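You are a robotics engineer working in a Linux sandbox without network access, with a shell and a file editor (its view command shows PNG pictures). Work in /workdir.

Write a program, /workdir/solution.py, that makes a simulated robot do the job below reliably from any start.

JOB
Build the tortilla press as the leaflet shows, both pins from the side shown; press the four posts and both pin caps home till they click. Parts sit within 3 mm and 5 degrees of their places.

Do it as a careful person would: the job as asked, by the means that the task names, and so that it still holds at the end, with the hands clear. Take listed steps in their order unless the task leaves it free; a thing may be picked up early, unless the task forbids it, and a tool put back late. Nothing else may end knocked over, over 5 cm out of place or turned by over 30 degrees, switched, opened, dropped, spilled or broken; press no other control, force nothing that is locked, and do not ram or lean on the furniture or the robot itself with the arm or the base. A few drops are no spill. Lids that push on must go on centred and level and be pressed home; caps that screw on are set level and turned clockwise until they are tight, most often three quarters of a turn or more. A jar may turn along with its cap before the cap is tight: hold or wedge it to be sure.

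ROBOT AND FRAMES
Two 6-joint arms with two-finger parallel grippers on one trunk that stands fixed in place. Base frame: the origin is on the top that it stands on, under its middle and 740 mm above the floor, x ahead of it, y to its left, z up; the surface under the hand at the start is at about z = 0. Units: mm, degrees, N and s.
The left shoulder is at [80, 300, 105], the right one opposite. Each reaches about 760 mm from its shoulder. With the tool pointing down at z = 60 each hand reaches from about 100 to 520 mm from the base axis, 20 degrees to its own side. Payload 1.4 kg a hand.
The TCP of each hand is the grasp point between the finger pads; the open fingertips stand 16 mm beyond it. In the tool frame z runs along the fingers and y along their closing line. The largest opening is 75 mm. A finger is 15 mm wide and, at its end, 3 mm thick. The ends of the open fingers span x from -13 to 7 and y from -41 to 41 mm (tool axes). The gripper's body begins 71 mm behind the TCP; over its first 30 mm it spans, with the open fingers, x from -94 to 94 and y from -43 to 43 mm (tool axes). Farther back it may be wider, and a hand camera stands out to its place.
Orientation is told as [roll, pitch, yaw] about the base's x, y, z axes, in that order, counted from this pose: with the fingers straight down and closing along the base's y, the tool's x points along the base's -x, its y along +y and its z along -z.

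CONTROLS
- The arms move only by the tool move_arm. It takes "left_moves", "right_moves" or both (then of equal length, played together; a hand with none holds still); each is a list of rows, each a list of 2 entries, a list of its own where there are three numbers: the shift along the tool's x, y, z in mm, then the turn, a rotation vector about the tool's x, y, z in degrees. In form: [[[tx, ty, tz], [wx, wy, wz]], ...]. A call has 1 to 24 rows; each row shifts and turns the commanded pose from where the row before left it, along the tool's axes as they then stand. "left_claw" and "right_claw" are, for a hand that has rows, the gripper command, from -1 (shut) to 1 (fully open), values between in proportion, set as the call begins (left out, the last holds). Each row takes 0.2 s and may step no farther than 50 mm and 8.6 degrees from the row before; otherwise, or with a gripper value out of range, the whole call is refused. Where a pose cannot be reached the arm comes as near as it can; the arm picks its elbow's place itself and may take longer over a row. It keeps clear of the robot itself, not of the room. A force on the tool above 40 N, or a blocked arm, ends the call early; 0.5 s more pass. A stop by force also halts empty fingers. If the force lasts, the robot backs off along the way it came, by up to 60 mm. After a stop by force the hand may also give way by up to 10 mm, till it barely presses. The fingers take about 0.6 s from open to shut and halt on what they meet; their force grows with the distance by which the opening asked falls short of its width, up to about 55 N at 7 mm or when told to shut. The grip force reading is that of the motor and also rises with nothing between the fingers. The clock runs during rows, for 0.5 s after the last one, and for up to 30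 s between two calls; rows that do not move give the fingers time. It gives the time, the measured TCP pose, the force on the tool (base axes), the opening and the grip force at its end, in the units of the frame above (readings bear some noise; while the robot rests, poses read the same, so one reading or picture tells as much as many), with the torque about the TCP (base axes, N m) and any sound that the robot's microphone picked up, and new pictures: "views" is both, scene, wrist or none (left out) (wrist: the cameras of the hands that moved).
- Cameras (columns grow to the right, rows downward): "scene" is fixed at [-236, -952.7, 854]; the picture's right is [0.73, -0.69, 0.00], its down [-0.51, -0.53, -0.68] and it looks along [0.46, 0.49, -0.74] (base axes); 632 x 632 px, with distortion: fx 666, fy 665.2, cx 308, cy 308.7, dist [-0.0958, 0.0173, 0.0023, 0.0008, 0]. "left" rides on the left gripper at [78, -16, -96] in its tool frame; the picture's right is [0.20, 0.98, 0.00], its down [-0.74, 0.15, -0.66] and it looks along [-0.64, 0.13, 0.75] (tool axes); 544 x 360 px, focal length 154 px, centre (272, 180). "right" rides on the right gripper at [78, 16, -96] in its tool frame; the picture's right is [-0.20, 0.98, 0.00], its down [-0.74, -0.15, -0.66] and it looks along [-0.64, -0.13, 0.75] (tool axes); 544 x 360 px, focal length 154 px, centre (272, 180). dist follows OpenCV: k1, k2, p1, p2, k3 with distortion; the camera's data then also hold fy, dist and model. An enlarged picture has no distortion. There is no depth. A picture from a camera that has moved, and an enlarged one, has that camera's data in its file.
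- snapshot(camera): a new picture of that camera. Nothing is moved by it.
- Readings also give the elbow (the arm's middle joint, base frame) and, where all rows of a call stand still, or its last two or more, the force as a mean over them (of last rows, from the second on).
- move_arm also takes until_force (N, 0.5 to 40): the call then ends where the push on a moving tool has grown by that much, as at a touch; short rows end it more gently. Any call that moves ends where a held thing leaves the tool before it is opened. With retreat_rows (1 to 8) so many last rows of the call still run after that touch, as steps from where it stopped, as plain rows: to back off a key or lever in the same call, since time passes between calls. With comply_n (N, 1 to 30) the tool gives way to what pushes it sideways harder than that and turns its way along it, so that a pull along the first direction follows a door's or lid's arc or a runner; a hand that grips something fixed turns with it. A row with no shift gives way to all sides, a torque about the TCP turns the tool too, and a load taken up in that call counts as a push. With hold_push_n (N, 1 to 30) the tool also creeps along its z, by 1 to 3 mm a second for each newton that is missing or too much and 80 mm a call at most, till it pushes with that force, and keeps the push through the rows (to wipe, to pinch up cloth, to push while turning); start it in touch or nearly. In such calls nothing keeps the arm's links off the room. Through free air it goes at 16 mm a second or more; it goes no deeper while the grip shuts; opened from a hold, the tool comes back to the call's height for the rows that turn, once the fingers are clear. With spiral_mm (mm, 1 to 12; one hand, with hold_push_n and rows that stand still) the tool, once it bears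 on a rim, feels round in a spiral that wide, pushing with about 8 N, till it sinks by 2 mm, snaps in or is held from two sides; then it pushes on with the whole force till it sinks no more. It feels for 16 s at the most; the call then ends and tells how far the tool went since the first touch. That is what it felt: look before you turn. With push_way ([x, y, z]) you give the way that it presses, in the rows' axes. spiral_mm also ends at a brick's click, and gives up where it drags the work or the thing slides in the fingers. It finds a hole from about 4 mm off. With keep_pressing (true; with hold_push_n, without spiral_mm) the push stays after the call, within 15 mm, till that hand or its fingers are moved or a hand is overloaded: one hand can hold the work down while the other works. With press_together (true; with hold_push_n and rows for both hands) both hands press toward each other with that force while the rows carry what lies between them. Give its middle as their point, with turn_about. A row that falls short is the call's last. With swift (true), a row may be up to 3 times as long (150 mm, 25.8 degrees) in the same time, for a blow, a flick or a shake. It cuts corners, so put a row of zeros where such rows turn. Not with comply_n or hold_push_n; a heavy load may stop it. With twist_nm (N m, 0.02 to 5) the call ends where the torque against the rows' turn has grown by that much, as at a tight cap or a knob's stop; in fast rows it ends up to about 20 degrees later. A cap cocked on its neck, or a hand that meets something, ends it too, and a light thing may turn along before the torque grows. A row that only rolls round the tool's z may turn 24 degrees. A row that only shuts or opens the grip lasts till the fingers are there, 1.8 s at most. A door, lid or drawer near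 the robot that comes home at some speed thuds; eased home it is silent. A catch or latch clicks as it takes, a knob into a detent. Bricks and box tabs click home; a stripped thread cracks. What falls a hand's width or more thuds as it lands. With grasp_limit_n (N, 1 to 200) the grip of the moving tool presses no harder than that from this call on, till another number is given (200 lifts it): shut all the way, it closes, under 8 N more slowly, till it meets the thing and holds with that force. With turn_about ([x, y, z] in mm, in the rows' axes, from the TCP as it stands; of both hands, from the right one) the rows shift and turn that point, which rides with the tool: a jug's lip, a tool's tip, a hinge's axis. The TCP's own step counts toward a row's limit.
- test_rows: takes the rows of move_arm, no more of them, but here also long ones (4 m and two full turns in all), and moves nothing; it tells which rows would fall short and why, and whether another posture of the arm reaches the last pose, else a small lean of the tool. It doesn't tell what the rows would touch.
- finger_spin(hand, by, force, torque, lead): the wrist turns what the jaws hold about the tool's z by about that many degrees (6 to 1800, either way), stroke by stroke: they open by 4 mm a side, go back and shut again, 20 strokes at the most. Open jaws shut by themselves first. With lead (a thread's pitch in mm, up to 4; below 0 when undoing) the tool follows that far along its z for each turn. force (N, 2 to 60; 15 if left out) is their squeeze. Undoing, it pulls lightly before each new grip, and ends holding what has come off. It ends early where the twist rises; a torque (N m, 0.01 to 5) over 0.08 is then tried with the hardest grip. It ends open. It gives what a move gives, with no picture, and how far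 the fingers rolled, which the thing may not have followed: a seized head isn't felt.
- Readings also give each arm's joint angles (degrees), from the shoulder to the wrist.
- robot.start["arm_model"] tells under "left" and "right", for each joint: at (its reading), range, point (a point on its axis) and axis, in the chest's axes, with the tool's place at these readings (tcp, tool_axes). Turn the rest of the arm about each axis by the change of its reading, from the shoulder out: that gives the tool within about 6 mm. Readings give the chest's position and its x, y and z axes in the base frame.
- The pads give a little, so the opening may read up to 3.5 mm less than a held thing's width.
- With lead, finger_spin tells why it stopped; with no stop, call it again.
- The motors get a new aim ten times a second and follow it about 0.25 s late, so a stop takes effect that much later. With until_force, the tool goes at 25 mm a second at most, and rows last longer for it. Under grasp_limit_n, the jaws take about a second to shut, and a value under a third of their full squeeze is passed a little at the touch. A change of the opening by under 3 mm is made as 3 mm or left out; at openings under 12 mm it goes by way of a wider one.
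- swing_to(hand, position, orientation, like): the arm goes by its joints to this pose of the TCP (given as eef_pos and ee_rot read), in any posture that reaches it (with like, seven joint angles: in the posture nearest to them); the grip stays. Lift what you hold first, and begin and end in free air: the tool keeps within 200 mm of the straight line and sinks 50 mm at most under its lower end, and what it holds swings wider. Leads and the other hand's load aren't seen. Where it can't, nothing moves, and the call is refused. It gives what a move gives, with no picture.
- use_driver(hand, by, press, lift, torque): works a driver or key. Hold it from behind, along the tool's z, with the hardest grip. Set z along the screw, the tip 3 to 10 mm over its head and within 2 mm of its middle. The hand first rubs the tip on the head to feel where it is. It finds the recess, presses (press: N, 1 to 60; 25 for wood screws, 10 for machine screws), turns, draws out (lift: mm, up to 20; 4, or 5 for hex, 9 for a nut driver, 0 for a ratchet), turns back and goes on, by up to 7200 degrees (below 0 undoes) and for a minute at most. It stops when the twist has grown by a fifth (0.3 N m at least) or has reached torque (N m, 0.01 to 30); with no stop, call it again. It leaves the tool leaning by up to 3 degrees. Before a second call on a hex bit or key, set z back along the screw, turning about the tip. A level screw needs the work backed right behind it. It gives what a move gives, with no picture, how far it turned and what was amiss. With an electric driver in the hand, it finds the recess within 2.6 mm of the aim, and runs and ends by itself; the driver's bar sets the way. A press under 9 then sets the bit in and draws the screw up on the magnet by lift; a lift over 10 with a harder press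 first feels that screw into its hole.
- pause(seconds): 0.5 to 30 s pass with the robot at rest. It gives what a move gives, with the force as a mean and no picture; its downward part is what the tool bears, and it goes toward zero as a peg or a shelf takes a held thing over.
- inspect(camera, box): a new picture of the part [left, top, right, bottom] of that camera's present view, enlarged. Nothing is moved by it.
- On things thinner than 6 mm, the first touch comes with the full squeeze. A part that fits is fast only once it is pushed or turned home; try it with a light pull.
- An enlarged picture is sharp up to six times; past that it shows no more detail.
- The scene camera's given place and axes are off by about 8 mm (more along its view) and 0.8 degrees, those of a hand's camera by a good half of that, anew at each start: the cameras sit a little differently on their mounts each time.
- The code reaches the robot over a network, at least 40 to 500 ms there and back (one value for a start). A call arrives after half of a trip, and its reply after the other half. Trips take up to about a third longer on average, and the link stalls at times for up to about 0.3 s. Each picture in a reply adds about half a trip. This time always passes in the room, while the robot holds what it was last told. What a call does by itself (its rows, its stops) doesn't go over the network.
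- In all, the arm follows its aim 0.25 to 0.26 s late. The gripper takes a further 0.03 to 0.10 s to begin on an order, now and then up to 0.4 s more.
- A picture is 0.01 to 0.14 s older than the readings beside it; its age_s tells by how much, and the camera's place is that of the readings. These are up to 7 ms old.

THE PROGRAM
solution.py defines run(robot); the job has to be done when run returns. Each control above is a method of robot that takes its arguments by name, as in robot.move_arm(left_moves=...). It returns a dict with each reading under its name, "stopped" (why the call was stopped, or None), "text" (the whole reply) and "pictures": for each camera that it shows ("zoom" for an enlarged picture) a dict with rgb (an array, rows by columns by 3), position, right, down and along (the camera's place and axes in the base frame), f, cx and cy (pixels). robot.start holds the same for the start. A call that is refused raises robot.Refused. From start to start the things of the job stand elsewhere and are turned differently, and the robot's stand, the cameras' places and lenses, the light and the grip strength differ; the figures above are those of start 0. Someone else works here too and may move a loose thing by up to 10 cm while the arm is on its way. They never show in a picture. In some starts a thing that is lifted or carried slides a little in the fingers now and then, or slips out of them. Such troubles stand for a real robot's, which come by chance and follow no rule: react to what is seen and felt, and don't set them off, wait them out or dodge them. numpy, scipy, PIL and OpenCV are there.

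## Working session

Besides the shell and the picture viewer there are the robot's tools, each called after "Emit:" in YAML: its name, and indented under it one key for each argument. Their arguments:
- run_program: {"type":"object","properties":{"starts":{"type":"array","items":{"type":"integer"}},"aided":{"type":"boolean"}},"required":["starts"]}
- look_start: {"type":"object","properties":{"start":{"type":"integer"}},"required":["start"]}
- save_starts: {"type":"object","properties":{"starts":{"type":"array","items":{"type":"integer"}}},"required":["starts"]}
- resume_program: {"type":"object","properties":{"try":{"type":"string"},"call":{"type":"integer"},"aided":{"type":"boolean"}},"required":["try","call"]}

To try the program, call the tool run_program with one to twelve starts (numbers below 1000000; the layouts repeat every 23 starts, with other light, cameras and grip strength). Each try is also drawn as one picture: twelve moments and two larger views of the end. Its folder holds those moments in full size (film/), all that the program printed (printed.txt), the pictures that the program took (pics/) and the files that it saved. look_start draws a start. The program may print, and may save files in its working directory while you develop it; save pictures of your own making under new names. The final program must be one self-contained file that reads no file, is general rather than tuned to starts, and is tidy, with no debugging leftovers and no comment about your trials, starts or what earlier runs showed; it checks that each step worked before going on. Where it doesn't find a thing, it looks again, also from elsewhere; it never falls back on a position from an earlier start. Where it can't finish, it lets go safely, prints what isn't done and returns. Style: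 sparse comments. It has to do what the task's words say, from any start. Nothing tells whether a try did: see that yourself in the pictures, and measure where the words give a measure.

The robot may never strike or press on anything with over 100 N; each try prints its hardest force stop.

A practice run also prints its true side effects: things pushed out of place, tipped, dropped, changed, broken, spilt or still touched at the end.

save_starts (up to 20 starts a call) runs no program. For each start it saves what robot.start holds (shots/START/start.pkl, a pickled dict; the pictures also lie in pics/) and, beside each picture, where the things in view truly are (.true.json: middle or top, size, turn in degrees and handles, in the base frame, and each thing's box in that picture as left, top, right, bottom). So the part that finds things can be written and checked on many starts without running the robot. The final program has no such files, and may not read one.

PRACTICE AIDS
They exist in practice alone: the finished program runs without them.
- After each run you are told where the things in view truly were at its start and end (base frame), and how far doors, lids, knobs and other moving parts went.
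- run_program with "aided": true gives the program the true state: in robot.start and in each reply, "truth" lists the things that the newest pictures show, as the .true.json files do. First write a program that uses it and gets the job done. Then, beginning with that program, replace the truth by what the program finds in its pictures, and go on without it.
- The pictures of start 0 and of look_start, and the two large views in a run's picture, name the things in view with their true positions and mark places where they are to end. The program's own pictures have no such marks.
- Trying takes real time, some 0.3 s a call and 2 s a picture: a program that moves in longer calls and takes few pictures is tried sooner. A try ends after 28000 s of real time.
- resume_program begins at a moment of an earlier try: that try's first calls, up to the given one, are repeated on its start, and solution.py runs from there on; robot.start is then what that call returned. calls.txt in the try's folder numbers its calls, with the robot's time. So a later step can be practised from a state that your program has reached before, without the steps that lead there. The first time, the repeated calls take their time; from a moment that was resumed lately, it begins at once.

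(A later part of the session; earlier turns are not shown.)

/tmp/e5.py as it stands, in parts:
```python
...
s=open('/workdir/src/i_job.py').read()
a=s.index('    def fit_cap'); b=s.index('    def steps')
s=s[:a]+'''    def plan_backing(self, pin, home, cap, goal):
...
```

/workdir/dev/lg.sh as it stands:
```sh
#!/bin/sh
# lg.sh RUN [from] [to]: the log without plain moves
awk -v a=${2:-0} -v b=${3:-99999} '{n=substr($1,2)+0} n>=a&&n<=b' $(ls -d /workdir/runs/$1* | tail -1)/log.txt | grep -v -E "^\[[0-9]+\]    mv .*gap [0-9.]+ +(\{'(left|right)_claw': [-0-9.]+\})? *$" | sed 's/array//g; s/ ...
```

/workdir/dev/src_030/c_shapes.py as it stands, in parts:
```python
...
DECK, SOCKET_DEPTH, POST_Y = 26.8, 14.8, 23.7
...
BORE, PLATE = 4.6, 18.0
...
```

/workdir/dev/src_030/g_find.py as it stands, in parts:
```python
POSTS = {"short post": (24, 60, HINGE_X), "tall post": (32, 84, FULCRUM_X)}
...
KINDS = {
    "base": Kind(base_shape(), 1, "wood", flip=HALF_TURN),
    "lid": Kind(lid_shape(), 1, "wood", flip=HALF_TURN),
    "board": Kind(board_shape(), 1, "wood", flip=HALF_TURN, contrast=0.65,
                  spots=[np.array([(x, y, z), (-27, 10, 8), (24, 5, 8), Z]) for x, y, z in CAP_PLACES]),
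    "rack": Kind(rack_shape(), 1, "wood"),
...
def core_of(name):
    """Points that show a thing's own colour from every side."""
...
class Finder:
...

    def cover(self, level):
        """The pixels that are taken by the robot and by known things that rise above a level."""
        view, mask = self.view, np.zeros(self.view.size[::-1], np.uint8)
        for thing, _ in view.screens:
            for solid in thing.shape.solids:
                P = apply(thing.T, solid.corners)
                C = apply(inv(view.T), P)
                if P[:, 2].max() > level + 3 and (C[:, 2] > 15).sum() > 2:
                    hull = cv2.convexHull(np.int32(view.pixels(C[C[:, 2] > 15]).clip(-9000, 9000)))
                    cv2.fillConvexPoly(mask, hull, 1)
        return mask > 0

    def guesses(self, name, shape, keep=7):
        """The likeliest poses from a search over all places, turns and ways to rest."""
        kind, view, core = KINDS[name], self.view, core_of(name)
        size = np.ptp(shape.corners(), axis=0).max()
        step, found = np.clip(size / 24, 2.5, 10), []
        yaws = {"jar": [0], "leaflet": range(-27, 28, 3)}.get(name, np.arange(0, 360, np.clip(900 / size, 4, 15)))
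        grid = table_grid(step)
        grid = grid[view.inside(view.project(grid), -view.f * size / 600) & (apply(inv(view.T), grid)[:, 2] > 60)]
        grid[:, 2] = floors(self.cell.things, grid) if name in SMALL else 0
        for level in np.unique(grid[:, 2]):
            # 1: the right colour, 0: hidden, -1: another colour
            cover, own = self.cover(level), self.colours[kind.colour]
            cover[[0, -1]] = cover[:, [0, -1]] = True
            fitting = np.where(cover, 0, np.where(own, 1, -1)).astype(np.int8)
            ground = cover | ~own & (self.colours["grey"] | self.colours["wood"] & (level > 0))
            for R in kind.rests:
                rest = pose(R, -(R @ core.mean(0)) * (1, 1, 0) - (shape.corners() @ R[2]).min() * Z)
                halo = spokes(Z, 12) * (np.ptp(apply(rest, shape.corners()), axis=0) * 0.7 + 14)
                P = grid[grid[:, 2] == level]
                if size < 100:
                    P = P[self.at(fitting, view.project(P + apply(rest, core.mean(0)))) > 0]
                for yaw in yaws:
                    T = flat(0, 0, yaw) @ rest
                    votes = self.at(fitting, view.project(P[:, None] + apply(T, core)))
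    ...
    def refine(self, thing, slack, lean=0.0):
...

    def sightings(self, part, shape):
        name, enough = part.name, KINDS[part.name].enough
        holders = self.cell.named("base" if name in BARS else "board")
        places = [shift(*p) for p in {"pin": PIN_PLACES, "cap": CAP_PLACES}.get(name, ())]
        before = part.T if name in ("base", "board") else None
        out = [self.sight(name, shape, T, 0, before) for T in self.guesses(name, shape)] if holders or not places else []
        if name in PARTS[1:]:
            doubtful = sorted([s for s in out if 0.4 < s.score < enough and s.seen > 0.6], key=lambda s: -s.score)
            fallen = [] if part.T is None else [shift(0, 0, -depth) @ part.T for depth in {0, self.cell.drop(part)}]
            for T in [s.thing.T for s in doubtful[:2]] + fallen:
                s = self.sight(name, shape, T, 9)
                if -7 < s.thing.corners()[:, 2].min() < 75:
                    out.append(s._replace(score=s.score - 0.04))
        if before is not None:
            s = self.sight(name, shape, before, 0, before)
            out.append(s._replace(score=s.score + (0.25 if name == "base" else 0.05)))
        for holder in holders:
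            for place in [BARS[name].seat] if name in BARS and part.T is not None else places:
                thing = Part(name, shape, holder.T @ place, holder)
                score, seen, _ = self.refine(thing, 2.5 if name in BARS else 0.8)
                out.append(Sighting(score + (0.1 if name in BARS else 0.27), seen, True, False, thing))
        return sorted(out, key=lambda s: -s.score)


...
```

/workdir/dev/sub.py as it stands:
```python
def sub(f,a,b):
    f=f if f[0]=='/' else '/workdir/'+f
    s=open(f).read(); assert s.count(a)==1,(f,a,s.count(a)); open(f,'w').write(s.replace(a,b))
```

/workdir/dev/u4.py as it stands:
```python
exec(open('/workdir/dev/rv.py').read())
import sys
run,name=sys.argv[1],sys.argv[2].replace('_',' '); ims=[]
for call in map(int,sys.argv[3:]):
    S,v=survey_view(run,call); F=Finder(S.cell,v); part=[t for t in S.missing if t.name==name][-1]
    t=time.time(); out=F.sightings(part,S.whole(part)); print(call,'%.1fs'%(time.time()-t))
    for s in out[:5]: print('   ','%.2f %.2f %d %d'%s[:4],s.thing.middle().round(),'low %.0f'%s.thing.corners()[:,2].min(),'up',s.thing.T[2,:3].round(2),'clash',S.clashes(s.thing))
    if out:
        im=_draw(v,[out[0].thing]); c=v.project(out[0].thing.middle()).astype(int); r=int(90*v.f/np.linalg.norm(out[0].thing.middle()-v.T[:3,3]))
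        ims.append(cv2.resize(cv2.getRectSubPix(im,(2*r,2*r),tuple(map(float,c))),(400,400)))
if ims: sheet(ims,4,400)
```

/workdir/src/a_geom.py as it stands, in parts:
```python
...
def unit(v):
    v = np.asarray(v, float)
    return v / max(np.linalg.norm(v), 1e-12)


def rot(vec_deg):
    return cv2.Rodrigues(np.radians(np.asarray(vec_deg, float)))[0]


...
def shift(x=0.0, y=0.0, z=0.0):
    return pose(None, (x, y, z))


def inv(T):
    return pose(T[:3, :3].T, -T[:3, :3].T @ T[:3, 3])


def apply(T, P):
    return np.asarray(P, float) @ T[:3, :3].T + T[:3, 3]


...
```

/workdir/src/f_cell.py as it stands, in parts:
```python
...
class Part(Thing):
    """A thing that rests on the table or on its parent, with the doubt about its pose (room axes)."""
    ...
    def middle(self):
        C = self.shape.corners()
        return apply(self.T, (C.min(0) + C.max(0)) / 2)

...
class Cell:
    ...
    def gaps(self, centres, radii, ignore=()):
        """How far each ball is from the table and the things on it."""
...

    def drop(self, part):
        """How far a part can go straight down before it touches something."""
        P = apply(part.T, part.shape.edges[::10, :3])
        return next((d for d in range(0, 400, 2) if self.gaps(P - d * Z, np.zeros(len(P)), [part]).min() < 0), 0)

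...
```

View /workdir/dev/o.jpg

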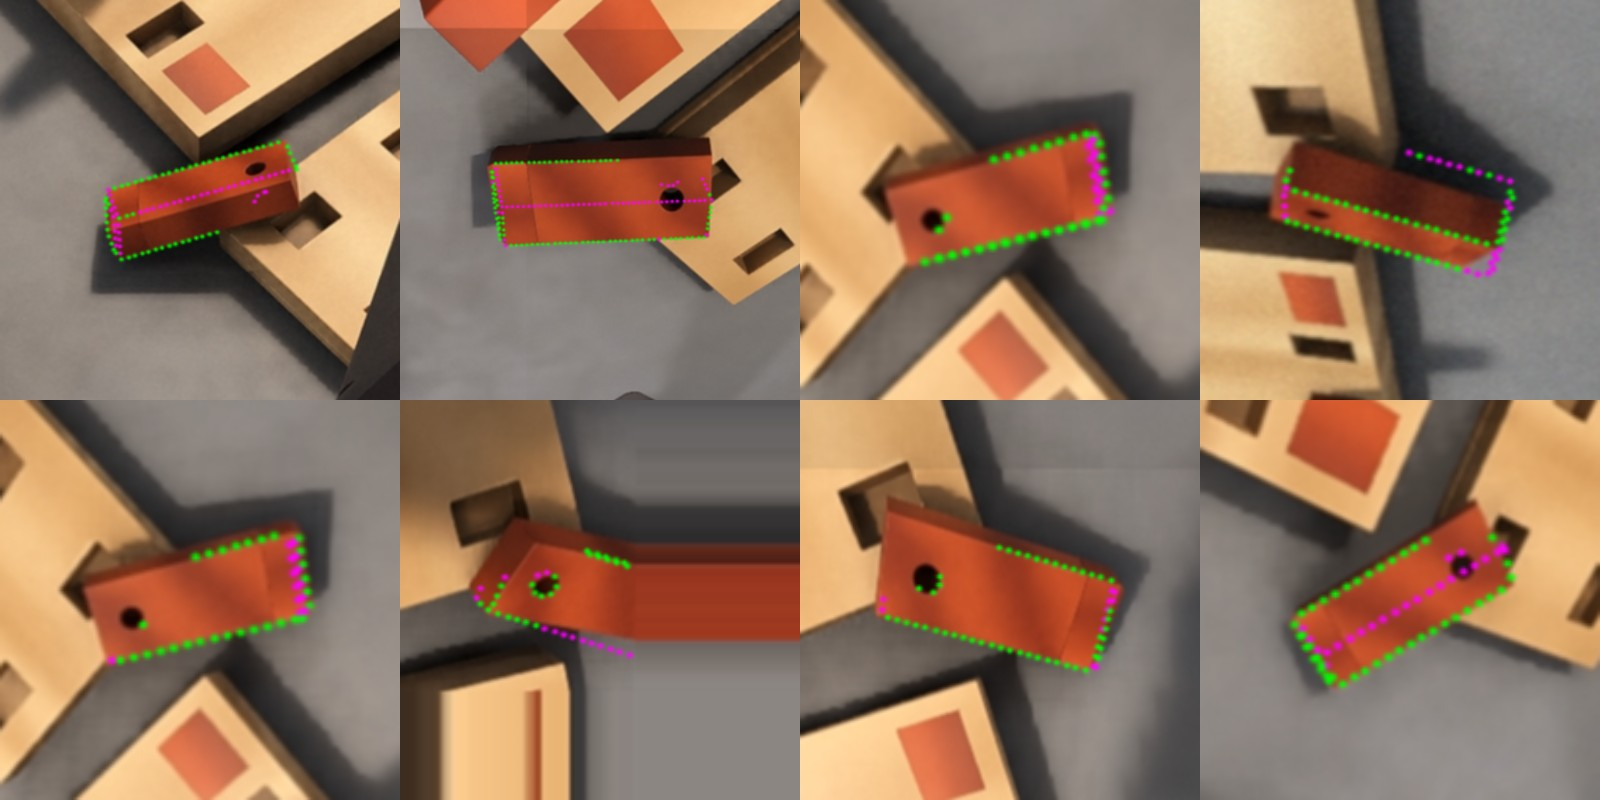

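```bash
cd /workdir && cp -r src dev/src_039 && cat dev/sub.py && python3 - <<'EOF'
exec(open('dev/sub.py').read())
sub('src/g_find.py','''    def guesses(self, name, shape, keep=7):
        """The likeliest poses from a search over all places, turns and ways to rest."""''','''    def guesses(self, name, shape, rests, keep=7):
        """The likeliest poses from a search over all places and turns."""''')
sub('src/g_find.py','for R in kind.rests:','for R in rests:')
sub('src/g_find.py','''        name, enough = part.name, KINDS[part.name].enough
''','''        name, enough, rests = part.name, KINDS[part.name].enough, KINDS[part.name].rests
''')
sub('src/g_find.py','for T in self.guesses(name, shape)] if','for T in self.guesses(name, shape, rests)] if')
sub('src/g_find.py','''            for T in [s.thing.T for s in doubtful[:2]] + fallen:
''','''            if fallen and name in (*POSTS, "pin"):
                fallen += self.guesses(name, shape, [rot(angle * axis) @ R for R in rests[:2] for axis in (X, Y) for angle in (-38, -18, 18, 38)], 3)
            for T in [s.thing.T for s in doubtful[:2]] + fallen:
''')
EOF
python3 dev/u4.py 039_start118 tall_post 291 300 309 412 420 428 436 445 | grep -A2 "^[0-9]"; sh dev/lg.sh 039_start121 200 720 170 | grep -E "survey|sight|TROUB|gone|plan|stopped|checkp" | head -70
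```

```text
def sub(f,a,b):
    f=f if f[0]=='/' else '/workdir/'+f
    s=open(f).read(); assert s.count(a)==1,(f,a,s.count(a)); open(f,'w').write(s.replace(a,b))
291 8.2s
    0.83 1.00 0 0 [199.  -9.  17.] low -4 up [ 0.81 -0.58  0.1 ] clash False
    0.69 0.83 0 1 [196. -15.  16.] low -0 up [-1.  0.  0.] clash False
--
300 2.8s
    0.74 0.88 1 0 [190. -32.  13.] low -6 up [-0.37  0.92  0.14] clash True
    0.63 0.86 0 0 [189. -29.  19.] low -3 up [-0.96 -0.27  0.1 ] clash True
--
309 2.5s
    0.91 0.91 1 0 [198. -24.  13.] low -5 up [-0.34  0.93  0.11] clash False
    0.89 0.78 0 1 [200. -22.   7.] low -1 up [-0.  1.  0.] clash True
--
412 2.3s
    0.80 0.85 1 0 [198. -12.  13.] low -4 up [-0.38  0.92  0.07] clash False
    0.65 0.78 0 1 [195. -20.  14.] low -2 up [ 1.  0. -0.] clash False
--
420 2.6s
    0.98 0.92 1 0 [198. -21.  20.] low 1 up [-0.11  0.97  0.23] clash False
    0.90 1.00 1 0 [199. -21.  20.] low 10 up [-0.07  1.   -0.02] clash True
--
428 2.5s
    0.79 0.73 1 0 [202. -26.  28.] low 0 up [-0.24  0.88  0.41] clash False
    0.74 0.37 1 1 [189.  -9.   7.] low -1 up [0. 1. 0.] clash False
--
436 2.1s
    1.02 0.96 1 0 [196. -21.  21.] low -0 up [-0.33  0.92  0.21] clash False
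    0.87 0.71 0 1 [197. -20.   7.] low -1 up [0. 1. 0.] clash True
--
445 2.5s
    0.87 0.88 0 0 [192. -29.  13.] low -6 up [-0.49  0.86  0.11] clash True
    0.70 0.89 0 1 [193. -25.  19.] low 3 up [ 1.   -0.01  0.  ] clash True
[222] plan tall post 8.1 0.5s | r w16/29 tilt -7>-8 to [ 256. -350. 94.]
[231] mv r 5 t 295.4 [336.1, -273.0, 144.2] F [0.4, 0.0, -0.8] gap 0.0 stopped in row 5 (right hand): the held thing left the tool; the commanded pose is now the measured
[231] TROUBLE the tall post is not seen where it was expected ['attempt:2314', 'g:2515', 'fit_post:1980', 'fetch:1965', 'pick:1886', 'check_grip:1798']
[246] survey ['tall post'] [ 342. -276. 105.] left
[254] survey ['tall post'] [ 560. -320. 0.] right
[262] survey ['tall post'] [ 140. -120. 0.] left
[271] survey ['tall post'] [160. 420. 0.] right
[280] survey ['tall post'] [120. 800. 0.] left
[288] survey ['tall post'] [ 80. 200. 0.] right
[296] survey ['tall post'] [ 580. -220. 0.] right
[304] survey ['tall post'] [ 580. -460. 0.] right
[312] survey ['tall post'] [ 60. -300. 0.] left
[320] survey ['tall post'] [ 420. -140. 0.] right
[329] survey ['tall post'] [ 60. 380. 0.] right
[339] survey ['tall post'] [480. 380. 0.] left
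[348] survey ['tall post'] [240. 40. 0.] right
[356] survey ['tall post'] [ 600. -340. 0.] right
[361] checkpoint fit_post
[373] survey ['tall post'] [ 342. -276. 105.] left
[381] survey ['tall post'] [ 140. -120. 0.] left
[389] survey ['tall post'] [ 560. -300. 0.] right
[398] survey ['tall post'] [160. 420. 0.] right
[401] sight tall post 0.65 0.31 0 [216. 178. 54.]
[407] survey ['tall post'] [120. 800. 0.] left
[415] survey ['tall post'] [ 580. -440. 0.] right
[423] survey ['tall post'] [ 80. 200. 0.] right
[431] survey ['tall post'] [ 420. -140. 0.] right
[439] survey ['tall post'] [ 60. -300. 0.] left
[447] survey ['tall post'] [ 600. -220. 0.] right
[456] survey ['tall post'] [ 60. 380. 0.] right
[466] survey ['tall post'] [480. 380. 0.] left
[476] survey ['tall post'] [260. 60. 0.] left
[485] survey ['tall post'] [ 580. -500. 0.] right
[490] TROUBLE the tall post cannot be found ['attempt:2314', 'g:2515', 'fit_post:1978', 'find:1787']
[499] sight lid 0.89 0.37 1 [196. -84. 20.]
[499] sight lid 0.88 0.38 1 [197. -82. 18.]
[499] sight board 1.08 1.00 1 [ 280. -655. 10.]
[499] sight rack 0.96 1.00 1 [ 260. -498. 9.]
[499] sight crate 0.89 0.66 1 [353. 255. 20.]
[499] sight crate 0.87 0.66 1 [353. 255. 20.]
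[499] sight lid 0.89 0.37 1 [196. -84. 20.]
[499] sight lid 0.88 0.38 1 [197. -82. 18.]
[499] sight crate 0.89 0.66 1 [353. 255. 20.]
[499] sight lever 0.76 1.00 0 [424. -85. 25.]
[499] sight lever 0.75 1.00 0 [424. -84. 24.]
[499] sight lever 0.71 1.00 0 [425. -81. 22.]
[499] sight lever 0.70 1.00 0 [425. -82. 23.]
[499] sight lever 0.60 1.00 1 [747. 230. 24.]
[499] sight tall post 0.93 0.86 1 [ 405. -197. 16.]
[499] sight jar 0.75 1.00 1 [325. 87. 41.]
[499] sight pin 1.01 0.94 1 [ 226. -659. 20.]
[499] sight pin 0.96 0.95 1 [ 281. -657. 21.]
[499] sight cap 1.21 0.98 1 [ 334. -677. 17.]
[499] sight cap 1.18 0.85 1 [ 332. -617. 17.]
[502] survey ['lid', 'lever', 'jar'] [196. -84. 20.] left
[505] sight lid 0.95 1.00 1 [195. -83. 21.]
[505] sight lever 1.00 0.40 1 [422. -84. 26.]
[505] sight lever 0.98 0.39 1 [420. -85. 28.]
[510] survey ['lever', 'jar'] [422. -84. 26.] right
[513] sight lever 0.98 0.93 1 [423. -84. 26.]
[518] survey ['jar'] [217. 92. 41.] right
[527] survey ['jar'] [160. 320. 0.] right
[536] survey ['jar'] [140. 700. 0.] left
[544] survey ['jar'] [ 580. -340. 0.] right
[552] survey ['jar'] [340. 120. 0.] left
[555] sight jar 0.87 0.85 1 [214. 90. 38.]
[557] checkpoint fit_post
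[558] plan tall post 25.9 0.7s | r w16/23 tilt -15>-15 to [ 362. -366. 51.] | r w16/29 tilt 38>-52 to [ 329. -384. 74.] | r w16/29 tilt -7>-7 to [ 257. -349. 94.]
[561] TROUBLE the tall post is not seen where it was expected ['attempt:2314', 'g:2515', 'fit_post:1980', 'fetch:1965', 'pick:1866', 'observe2:2399', 'observe:1008']
[576] survey ['tall post'] [ 405. -197. 16.] left
```

View /workdir/dev/o.jpg

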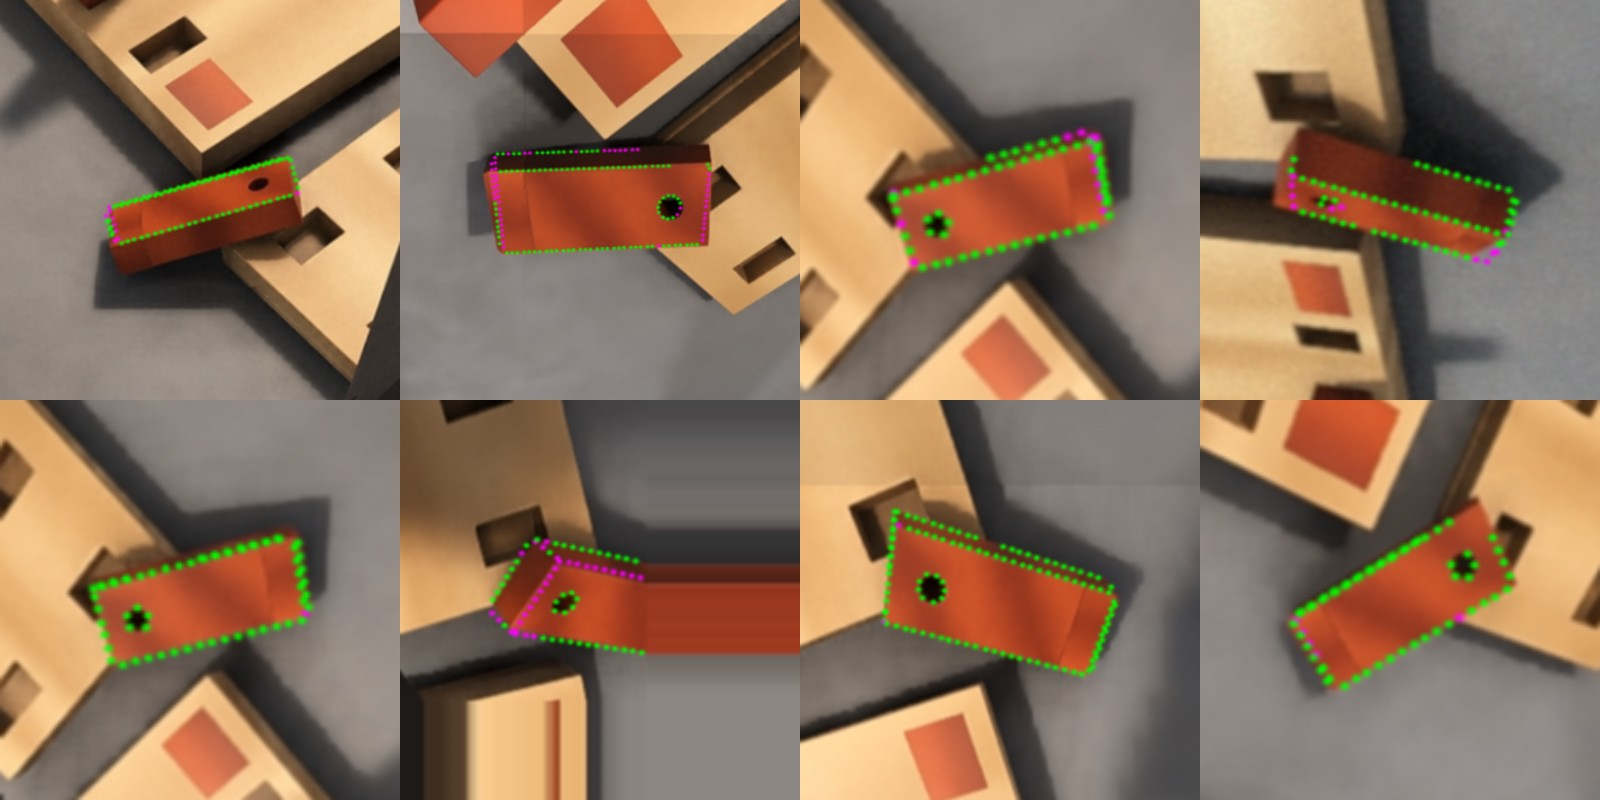

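```bash
cd /workdir && sh dev/lg.sh 039_start121 556 730 170 | grep -E "survey|sight|TROUB|gone|plan|stopped|checkp|obs" | head -50; ls runs/039_start121/obs/v*.png | sed 's/.*v//; s/.png//' | tr '\n' ' '; python3 - <<'EOF'
import cv2,glob,numpy as np
d='/workdir/runs/039_start121/obs/'
F=sorted(glob.glob(d+'o02[4-5]*_s.jpg'))
o=np.zeros((1000,1700,3),np.uint8)
o[:1000,:1000]=cv2.resize(cv2.imread(F[0]),(1000,1000),interpolation=cv2.INTER_AREA)
b=cv2.imread(F[1]); b=cv2.resize(b,None,fx=600/max(b.shape),fy=600/max(b.shape)); o[:b.shape[0],1000:1000+b.shape[1]]=b
c=cv2.imread(d+'o0561_0.jpg'); o[620:980,1000:1544]=c
cv2.imwrite('/workdir/dev/o.jpg',o); print(F)
EOF
```

```text
[557] checkpoint fit_post
[558] plan tall post 25.9 0.7s | r w16/23 tilt -15>-15 to [ 362. -366. 51.] | r w16/29 tilt 38>-52 to [ 329. -384. 74.] | r w16/29 tilt -7>-7 to [ 257. -349. 94.]
[561] obs r ['0.09 0.12 0.12 tall post', '0.07 0.12 0.12 tall post', '0.04 0.04 0.04 tall post'] tall post: [-0. 0. 0. -0. 0. -0.]
[561] TROUBLE the tall post is not seen where it was expected ['attempt:2314', 'g:2515', 'fit_post:1980', 'fetch:1965', 'pick:1866', 'observe2:2399', 'observe:1008']
[576] survey ['tall post'] [ 405. -197. 16.] left
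[577] obs l ['0.86 0.87 0.87 lid'] lid: [ 1.4 -0.5 -1.6 0.2 -0.4 0.6]
[579] sight tall post 0.92 0.87 0 [ 395. -226. 14.]
[584] survey ['tall post'] [ 395. -226. 14.] right
[585] obs r ['0.88 0.88 0.88 base'] base: [-1.9 2.1 -0.4 0.4 0.4 0.3]
[594] survey ['tall post'] [ 580. -280. 0.] right
[595] obs r ['0.94 0.95 0.95 base'] base: [-1.3 -1.3 0. -0.3 0. -0.3]
[597] sight tall post 0.94 0.77 0 [ 395. -223. 15.]
[597] sight tall post 0.66 1.00 0 [ 424. -234. 41.]
[603] survey ['tall post'] [ 395. -223. 15.] right
[604] obs r ['0.92 0.93 0.93 base'] base: [-3.8 1.7 -2. 0.3 0.7 0.3]
[606] sight tall post 0.71 0.83 0 [703. 176. 41.]
[606] sight tall post 0.70 0.72 0 [706. 179. 42.]
[606] sight tall post 0.69 0.95 0 [ 395. -222. 17.]
[606] sight tall post 0.65 0.95 0 [ 395. -222. 17.]
[609] survey ['tall post'] [703. 176. 41.] None
[612] survey ['tall post'] [140. 0. 0.] left
[613] obs l ['0.92 0.94 0.94 lid'] lid: [ 0.4 1.4 -0.1 0.5 0.3 -0. ]
[620] survey ['tall post'] [160. 480. 0.] left
[621] obs l ['0.90 0.90 0.90 base'] base: [-4.8 -0.4 -3.6 0. 0.6 -0.4]
[628] survey ['tall post'] [120. 840. 0.] left
[635] survey ['tall post'] [ 120. -280. 0.] left
[636] obs l ['0.91 0.91 0.91 base'] base: [-0.4 -0.6 -0.9 -0. 0.3 0.3]
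[643] survey ['tall post'] [ 580. -400. 0.] right
[644] obs r ['0.94 0.94 0.94 base'] base: [-0.2 -1. -0.7 -0.6 0. -0.3]
[651] survey ['tall post'] [440. -60. 0.] right
[652] obs r ['0.90 0.92 0.92 lid'] lid: [-1.6 3.6 -1.3 -0.2 0.4 0.1]
[654] sight tall post 0.90 0.40 0 [ 396. -225. 16.]
[659] survey ['tall post'] [ 580. -220. 0.] right
[660] obs r ['0.93 0.93 0.93 base'] base: [-0.9 -0.4 -0.3 -0.1 0.1 0. ]
[662] sight tall post 0.87 0.71 0 [ 395. -224. 15.]
[662] sight tall post 0.77 0.67 0 [ 395. -223. 15.]
[667] survey ['tall post'] [240. 180. 0.] right
[668] obs r ['0.90 0.92 0.92 lid'] lid: [-1.8 1.6 1. 1.1 0.6 -0.2]
[670] sight tall post 0.76 0.59 0 [745. 214. 8.]
[670] sight tall post 0.76 0.54 0 [746. 161. 8.]
[676] survey ['tall post'] [ 60. 300. 0.] right
[677] obs r ['0.89 0.90 0.90 lid'] lid: [-3.5 2.4 1.3 0.3 1. -0.2]
[682] checkpoint fit_post
[694] survey ['tall post'] [ 405. -197. 16.] left
[695] obs l ['0.87 0.87 0.87 lid'] lid: [ 0.5 1. -2.4 0.5 -0.4 0.6]
[697] sight tall post 0.92 0.87 0 [ 396. -225. 16.]
[697] sight tall post 0.89 0.28 0 [ 716. -140. 43.]
[703] survey ['tall post'] [ 396. -225. 16.] left
[704] obs l ['0.87 0.87 0.87 base'] base: [-4.7 -2. -1.4 -0.1 0.8 -0. ]
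[706] sight tall post 1.01 0.88 1 [ 396. -223. 16.]
0019 0025 0033 0243 0249 0257 0265 0274 0283 0291 0299 0307 0315 0323 0332 0342 0351 0359 0370 0376 0384 0392 0401 0410 0418 0426 0434 0442 0450 0459 0469 0479 0488 0499 0505 0513 0521 0530 0539 0547 0555 0573 0579 0589 0597 0606 0615 0623 0630 0638 0646 0654 0662 0670 0679 0691 0697 0706 ['/workdir/runs/039_start121/obs/o0243_s.jpg', '/workdir/runs/039_start121/obs/o0249_s.jpg', '/workdir/runs/039_start121/obs/o0257_s.jpg']
```

View /workdir/dev/o.jpg

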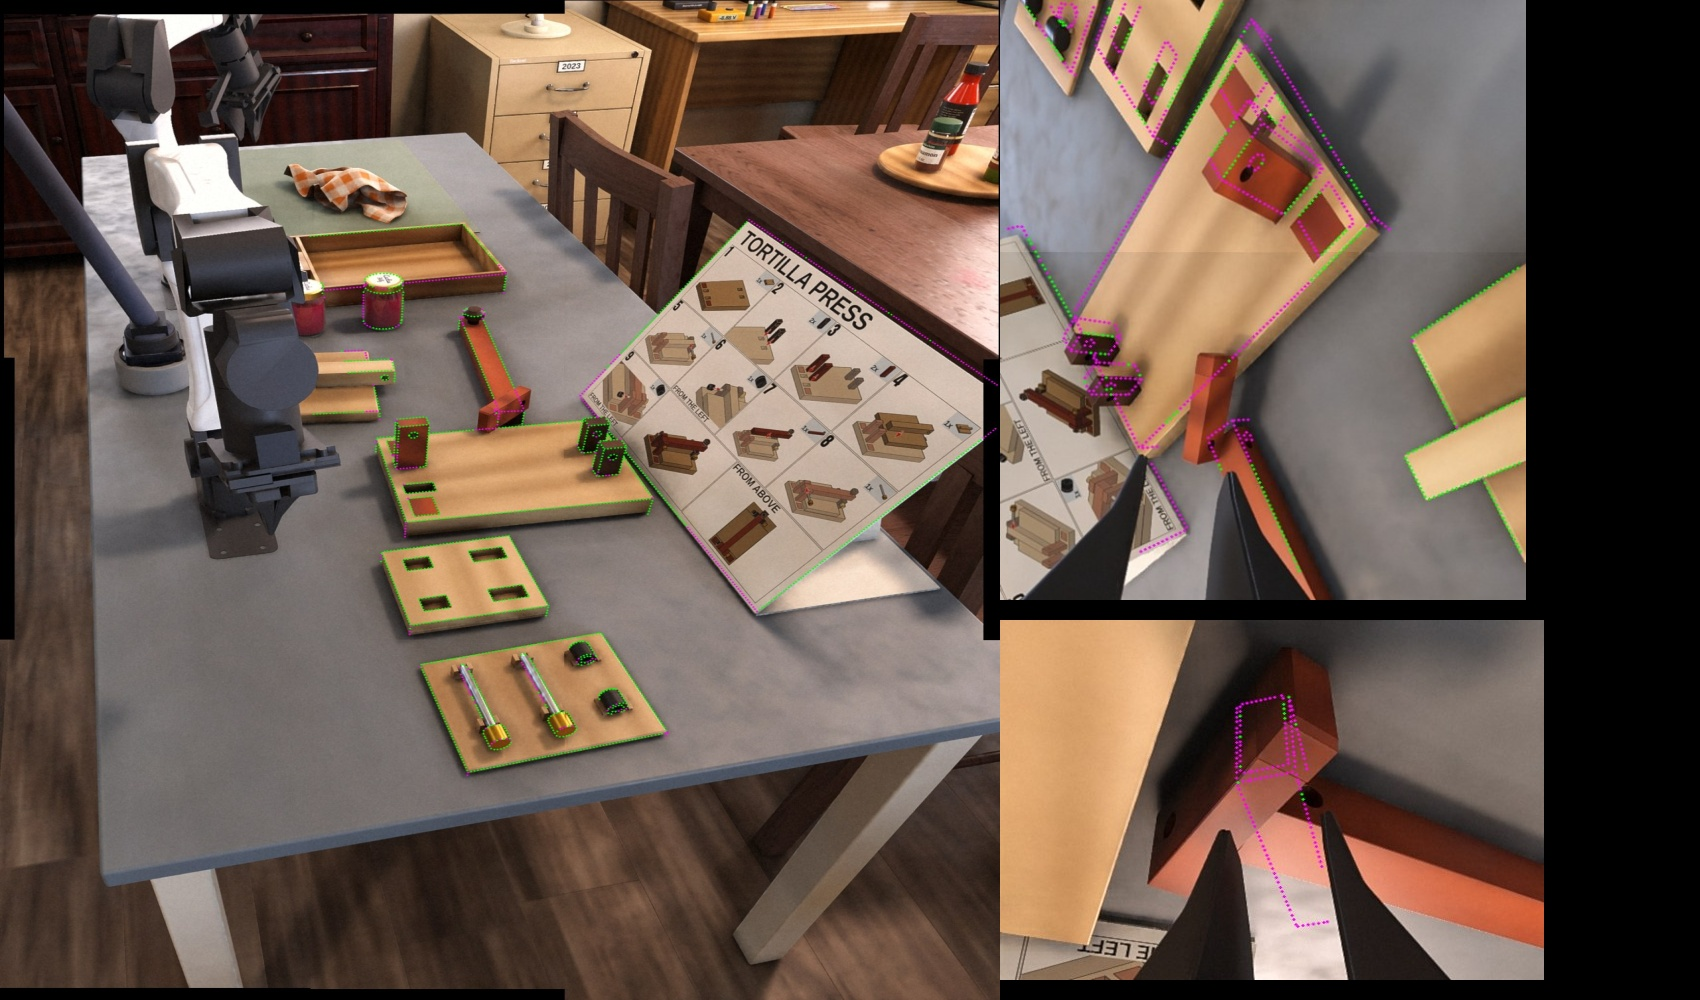

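```bash
cd /workdir; for d in runs/02[5-9]_* runs/030_* runs/039_*; do [ -f $d/log.txt ] && awk -v d=${d#runs/} '/plan /{p=$3" "$4} /claw.: -1.0/{g=$6; gp=$7$8$9} /left the tool/{print d, $1, p, "rows",$4, "dt", $6-g, "grasp",gp,"at",$7$8$9, $18,$19}' $d/log.txt; done | cut -c1-150; ls -d runs/02[5-9]_* runs/030_* runs/039_* | wc -l
```

```text
025_start48 [200] tall post rows 5 dt 1.5 grasp [322.0,-268.9,111.1] at [323.6,-268.8,147.8] row 5
025_start49 [302] lid 14.2 rows 5 dt 1.9 grasp [277.7,300.1,39.2] at [277.6,300.3,75.2] row 5
025_start61 [219] tall post rows 5 dt 1.5 grasp [314.7,-186.1,109.5] at [315.3,-186.1,146.2] row 5
026_start44 [367] lid 14.3 rows 16 dt 12.2 grasp [246.2,310.7,37.2] at [249.2,304.7,80.8] row 16
029_start71 [232] tall post rows 17 dt 4.3 grasp [415.2,-381.2,17.7] at [406.6,-338.5,63.9] row 4
029_start71 [345] tall post rows 5 dt 1.8 grasp [322.8,-269.8,110.1] at [324.4,-269.4,146.7] row 5
029_start74 [203] tall post rows 5 dt 1.6 grasp [147.1,96.1,18.3] at [147.7,94.9,55.5] row 5
030_start104 [127] tall post rows 21 dt 3.8 grasp [140.4,-462.9,22.6] at [159.5,-473.8,113.4] row 4
030_start109 [186] tall post rows 5 dt 1.4 grasp [350.9,50.3,50.5] at [352.0,49.6,84.4] row 5
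030_start113 [272] tall post rows 5 dt 1.4 grasp [66.6,-144.7,25.5] at [65.4,-145.0,62.8] row 5
030_start114 [277] tall post rows 16 dt 4.1 grasp [230.6,-352.0,24.3] at [294.2,-292.7,109.8] row 5
030_start92 [712] cap 10.9 rows 24 dt 36.7 grasp [177.0,-469.9,123.4] at [486.0,-60.7,177.5] row 14
039_start118 [279] tall post rows 22 dt 4.7 grasp [155.8,-109.6,34.6] at [204.3,-68.0,154.3] row 5
039_start121 [231] tall post rows 5 dt 1.8 grasp [334.5,-272.8,107.7] at [336.1,-273.0,144.2] row 5
039_start129 [525] lever 8.2 rows 5 dt 2 grasp [449.9,284.2,23.5] at [450.6,283.9,59.9] row 5
54
```

```bash
cd /workdir && python3 - <<'EOF'
exec(open('dev/sub.py').read())
g='src/g_find.py'
sub(g,'''    def cover(self, level):
        """The pixels that are taken by the robot and by known things that rise above a level."""
        view, mask = self.view, np.zeros(self.view.size[::-1], np.uint8)
        for thing, _ in view.screens:
            for solid in thing.shape.solids:
                P = apply(thing.T, solid.corners)
                C = apply(inv(view.T), P)
                if P[:, 2].max() > level + 3 and (C[:, 2] > 15).sum() > 2:''','''    def cover(self, level, colour=None):
        """The pixels that are taken by the robot and by known things that rise above a level or have that colour."""
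        view, mask = self.view, np.zeros(self.view.size[::-1], np.uint8)
        for thing, _ in view.screens:
            alike = thing.name in KINDS and KINDS[thing.name].colour == colour
            for solid in thing.shape.solids:
                P = apply(thing.T, solid.corners)
                C = apply(inv(view.T), P)
                if (alike or P[:, 2].max() > level + 3) and (C[:, 2] > 15).sum() > 2:''')
sub(g,'''    def guesses(self, name, shape, rests, keep=7):
        """The likeliest poses from a search over all places and turns."""
        kind, view, core = KINDS[name], self.view, core_of(name)
''','''    def guesses(self, name, shape, fell=None):
        """The likeliest poses from a search over all places, turns and ways to rest; near where it fell it may lean on things."""
        kind, view, core = KINDS[name], self.view, core_of(name)
        rests, keep = kind.rests, 7
''')
sub(g,'''        for level in np.unique(grid[:, 2]):
            # 1: the right colour, 0: hidden, -1: another colour
            cover, own = self.cover(level), self.colours[kind.colour]
''','''        if fell is not None:
            rests, keep = [*rests, *(rot(angle * axis) @ R for R in rests[:2] for axis in (X, Y) for angle in (-38, -18, 18, 38))], 4
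            grid = grid[np.linalg.norm(grid[:, :2] - fell[:2], axis=1) < 190] * (1, 1, 0) + 12 * Z
        for level in np.unique(grid[:, 2]):
            # 1: the right colour, 0: hidden, -1: another colour
            cover, own = self.cover(level if fell is None else DECK + PLATE, kind.colour), self.colours[kind.colour]
''')
sub(g,'''        name, enough, rests = part.name, KINDS[part.name].enough, KINDS[part.name].rests
''','''        name, enough = part.name, KINDS[part.name].enough
''')
sub(g,'for T in self.guesses(name, shape, rests)] if','for T in self.guesses(name, shape)] if')
sub(g,'''            if fallen and name in (*POSTS, "pin"):
                fallen += self.guesses(name, shape, [rot(angle * axis) @ R for R in rests[:2] for axis in (X, Y) for angle in (-38, -18, 18, 38)], 3)
''','''            if fallen and name in (*POSTS, "pin"):
                fallen += [self.land(Part(name, shape, T)) for T in self.guesses(name, shape, part.middle())]
''')
sub(g,'''    def sightings(self, part, shape):
''','''    def land(self, thing):
        """Fits a thing that may lean, and moves it along the line of sight till it rests on what is known."""
        for lean in (9, 0):
            ray = unit(thing.middle() - self.view.T[:3, 3])
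            thing.T = shift(*-50 * ray) @ thing.T
            thing.T = shift(*self.cell.drop(thing, ray) * ray) @ thing.T
            if lean:
                self.refine(thing, 4, lean)
        return thing.T

    def sightings(self, part, shape):
''')
sub('src/f_cell.py','''    def drop(self, part):
        """How far a part can go straight down before it touches something."""''','''    def drop(self, part, way=-Z):
        """How far a part can go before it touches something."""''')
sub('src/f_cell.py','self.gaps(P - d * Z, np','self.gaps(P + d * way, np')
EOF
python3 dev/u4.py 039_start118 tall_post 291 300 309 412 420 428 436 445 | grep -A2 "^[0-9]"; cp dev/o.jpg /tmp/a.jpg;  python3 dev/u4.py 039_start121 tall_post 243 249 257 299 359 376 392 450 | grep -A2 "^[0-9]"; python3 -c "
import cv2,numpy as np
cv2.imwrite('/workdir/dev/o.jpg',np.vstack([cv2.imread('/tmp/a.jpg'),cv2.imread('/workdir/dev/o.jpg')]))"
```

```text
291 4.4s
    0.85 1.00 0 0 [198. -10.  20.] low -3 up [ 0.8  -0.58  0.12] clash False
    0.82 0.89 1 0 [194. -26.  32.] low -0 up [-0.22  0.81  0.55] clash False
--
300 3.1s
    1.02 0.99 1 0 [195. -22.  23.] low 1 up [-0.36  0.91  0.23] clash False
    1.01 0.99 1 0 [194. -22.  23.] low 1 up [-0.36  0.91  0.23] clash False
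--
309 2.7s
    0.92 1.00 1 0 [195. -21.  26.] low 6 up [-0.35  0.92  0.19] clash False
    0.89 0.78 0 1 [200. -22.   7.] low -1 up [-0.  1.  0.] clash True
--
412 2.3s
    0.98 1.00 1 0 [196. -24.  24.] low 0 up [-0.36  0.9   0.26] clash False
    0.88 1.00 1 0 [195. -29.  29.] low 10 up [-0.4   0.91  0.14] clash False
--
420 2.5s
    0.98 0.99 1 0 [197. -22.  21.] low -2 up [-0.34  0.9   0.26] clash False
    0.86 0.73 0 1 [200. -22.   7.] low -1 up [0. 1. 0.] clash True
--
428 2.2s
    0.98 0.65 1 0 [195. -21.  22.] low -0 up [-0.36  0.9   0.23] clash False
    0.96 0.67 1 0 [198. -23.  28.] low 5 up [-0.35  0.9   0.25] clash False
--
436 2.3s
    1.02 0.97 1 0 [196. -22.  21.] low -2 up [-0.36  0.9   0.23] clash False
    0.90 1.00 1 0 [196. -21.  28.] low 2 up [-0.34  0.88  0.32] clash False
--
445 2.6s
    0.99 0.98 1 0 [194. -24.  20.] low -3 up [-0.5   0.84  0.21] clash False
    0.70 0.89 0 1 [193. -25.  19.] low 3 up [ 1.   -0.01  0.  ] clash True
243 3.1s
    0.53 1.00 0 0 [ 242. -423.   65.] low 25 up [-0.71  0.22  0.67] clash False
    0.48 0.98 0 0 [718.  65.  16.] low -1 up [ 1.   -0.09 -0.01] clash False
--
249 2.8s
    0.94 1.00 1 0 [ 395. -225.   42.] low 25 up [-1.   -0.05 -0.01] clash False
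    0.87 0.72 0 1 [ 412. -235.   19.] low 3 up [-1.  0.  0.] clash True
--
257 1.6s
    0.75 0.46 1 0 [ 398. -233.   60.] low 23 up [-0.84  0.03 -0.54] clash False
    0.73 0.65 0 0 [ 396. -243.   63.] low 22 up [ 0.6  -0.34  0.73] clash False
--
299 1.9s
    0.80 0.65 0 0 [ 390. -228.   41.] low 25 up [1.   0.04 0.  ] clash False
    0.51 0.52 0 0 [ 390. -231.   61.] low 20 up [0.7  0.14 0.7 ] clash False
--
359 0.1s
    -0.04 0.00 1 0 [ 342. -276.  105.] low 63 up [ 0.   -0.01  1.  ] clash False
    -0.04 0.00 1 0 [ 342. -276.   67.] low 25 up [ 0.   -0.01  1.  ] clash False
376 2.3s
    0.88 0.69 0 1 [ 407. -239.   18.] low 2 up [-1. -0.  0.] clash True
    0.48 1.00 0 0 [ 389. -228.   44.] low 24 up [-0.64  0.77  0.08] clash False
--
392 1.8s
    0.83 0.57 0 0 [ 388. -222.   40.] low 19 up [ 0.95 -0.32  0.06] clash False
    0.79 0.70 0 0 [ 390. -221.   40.] low -2 up [-0.54  0.32  0.78] clash False
--
450 1.3s
    0.71 0.29 0 1 [ 380. -227.   16.] low -0 up [-1. -0. -0.] clash True
    0.71 0.51 0 0 [ 401. -228.   51.] low 13 up [-0.77  0.26  0.59] clash False
```

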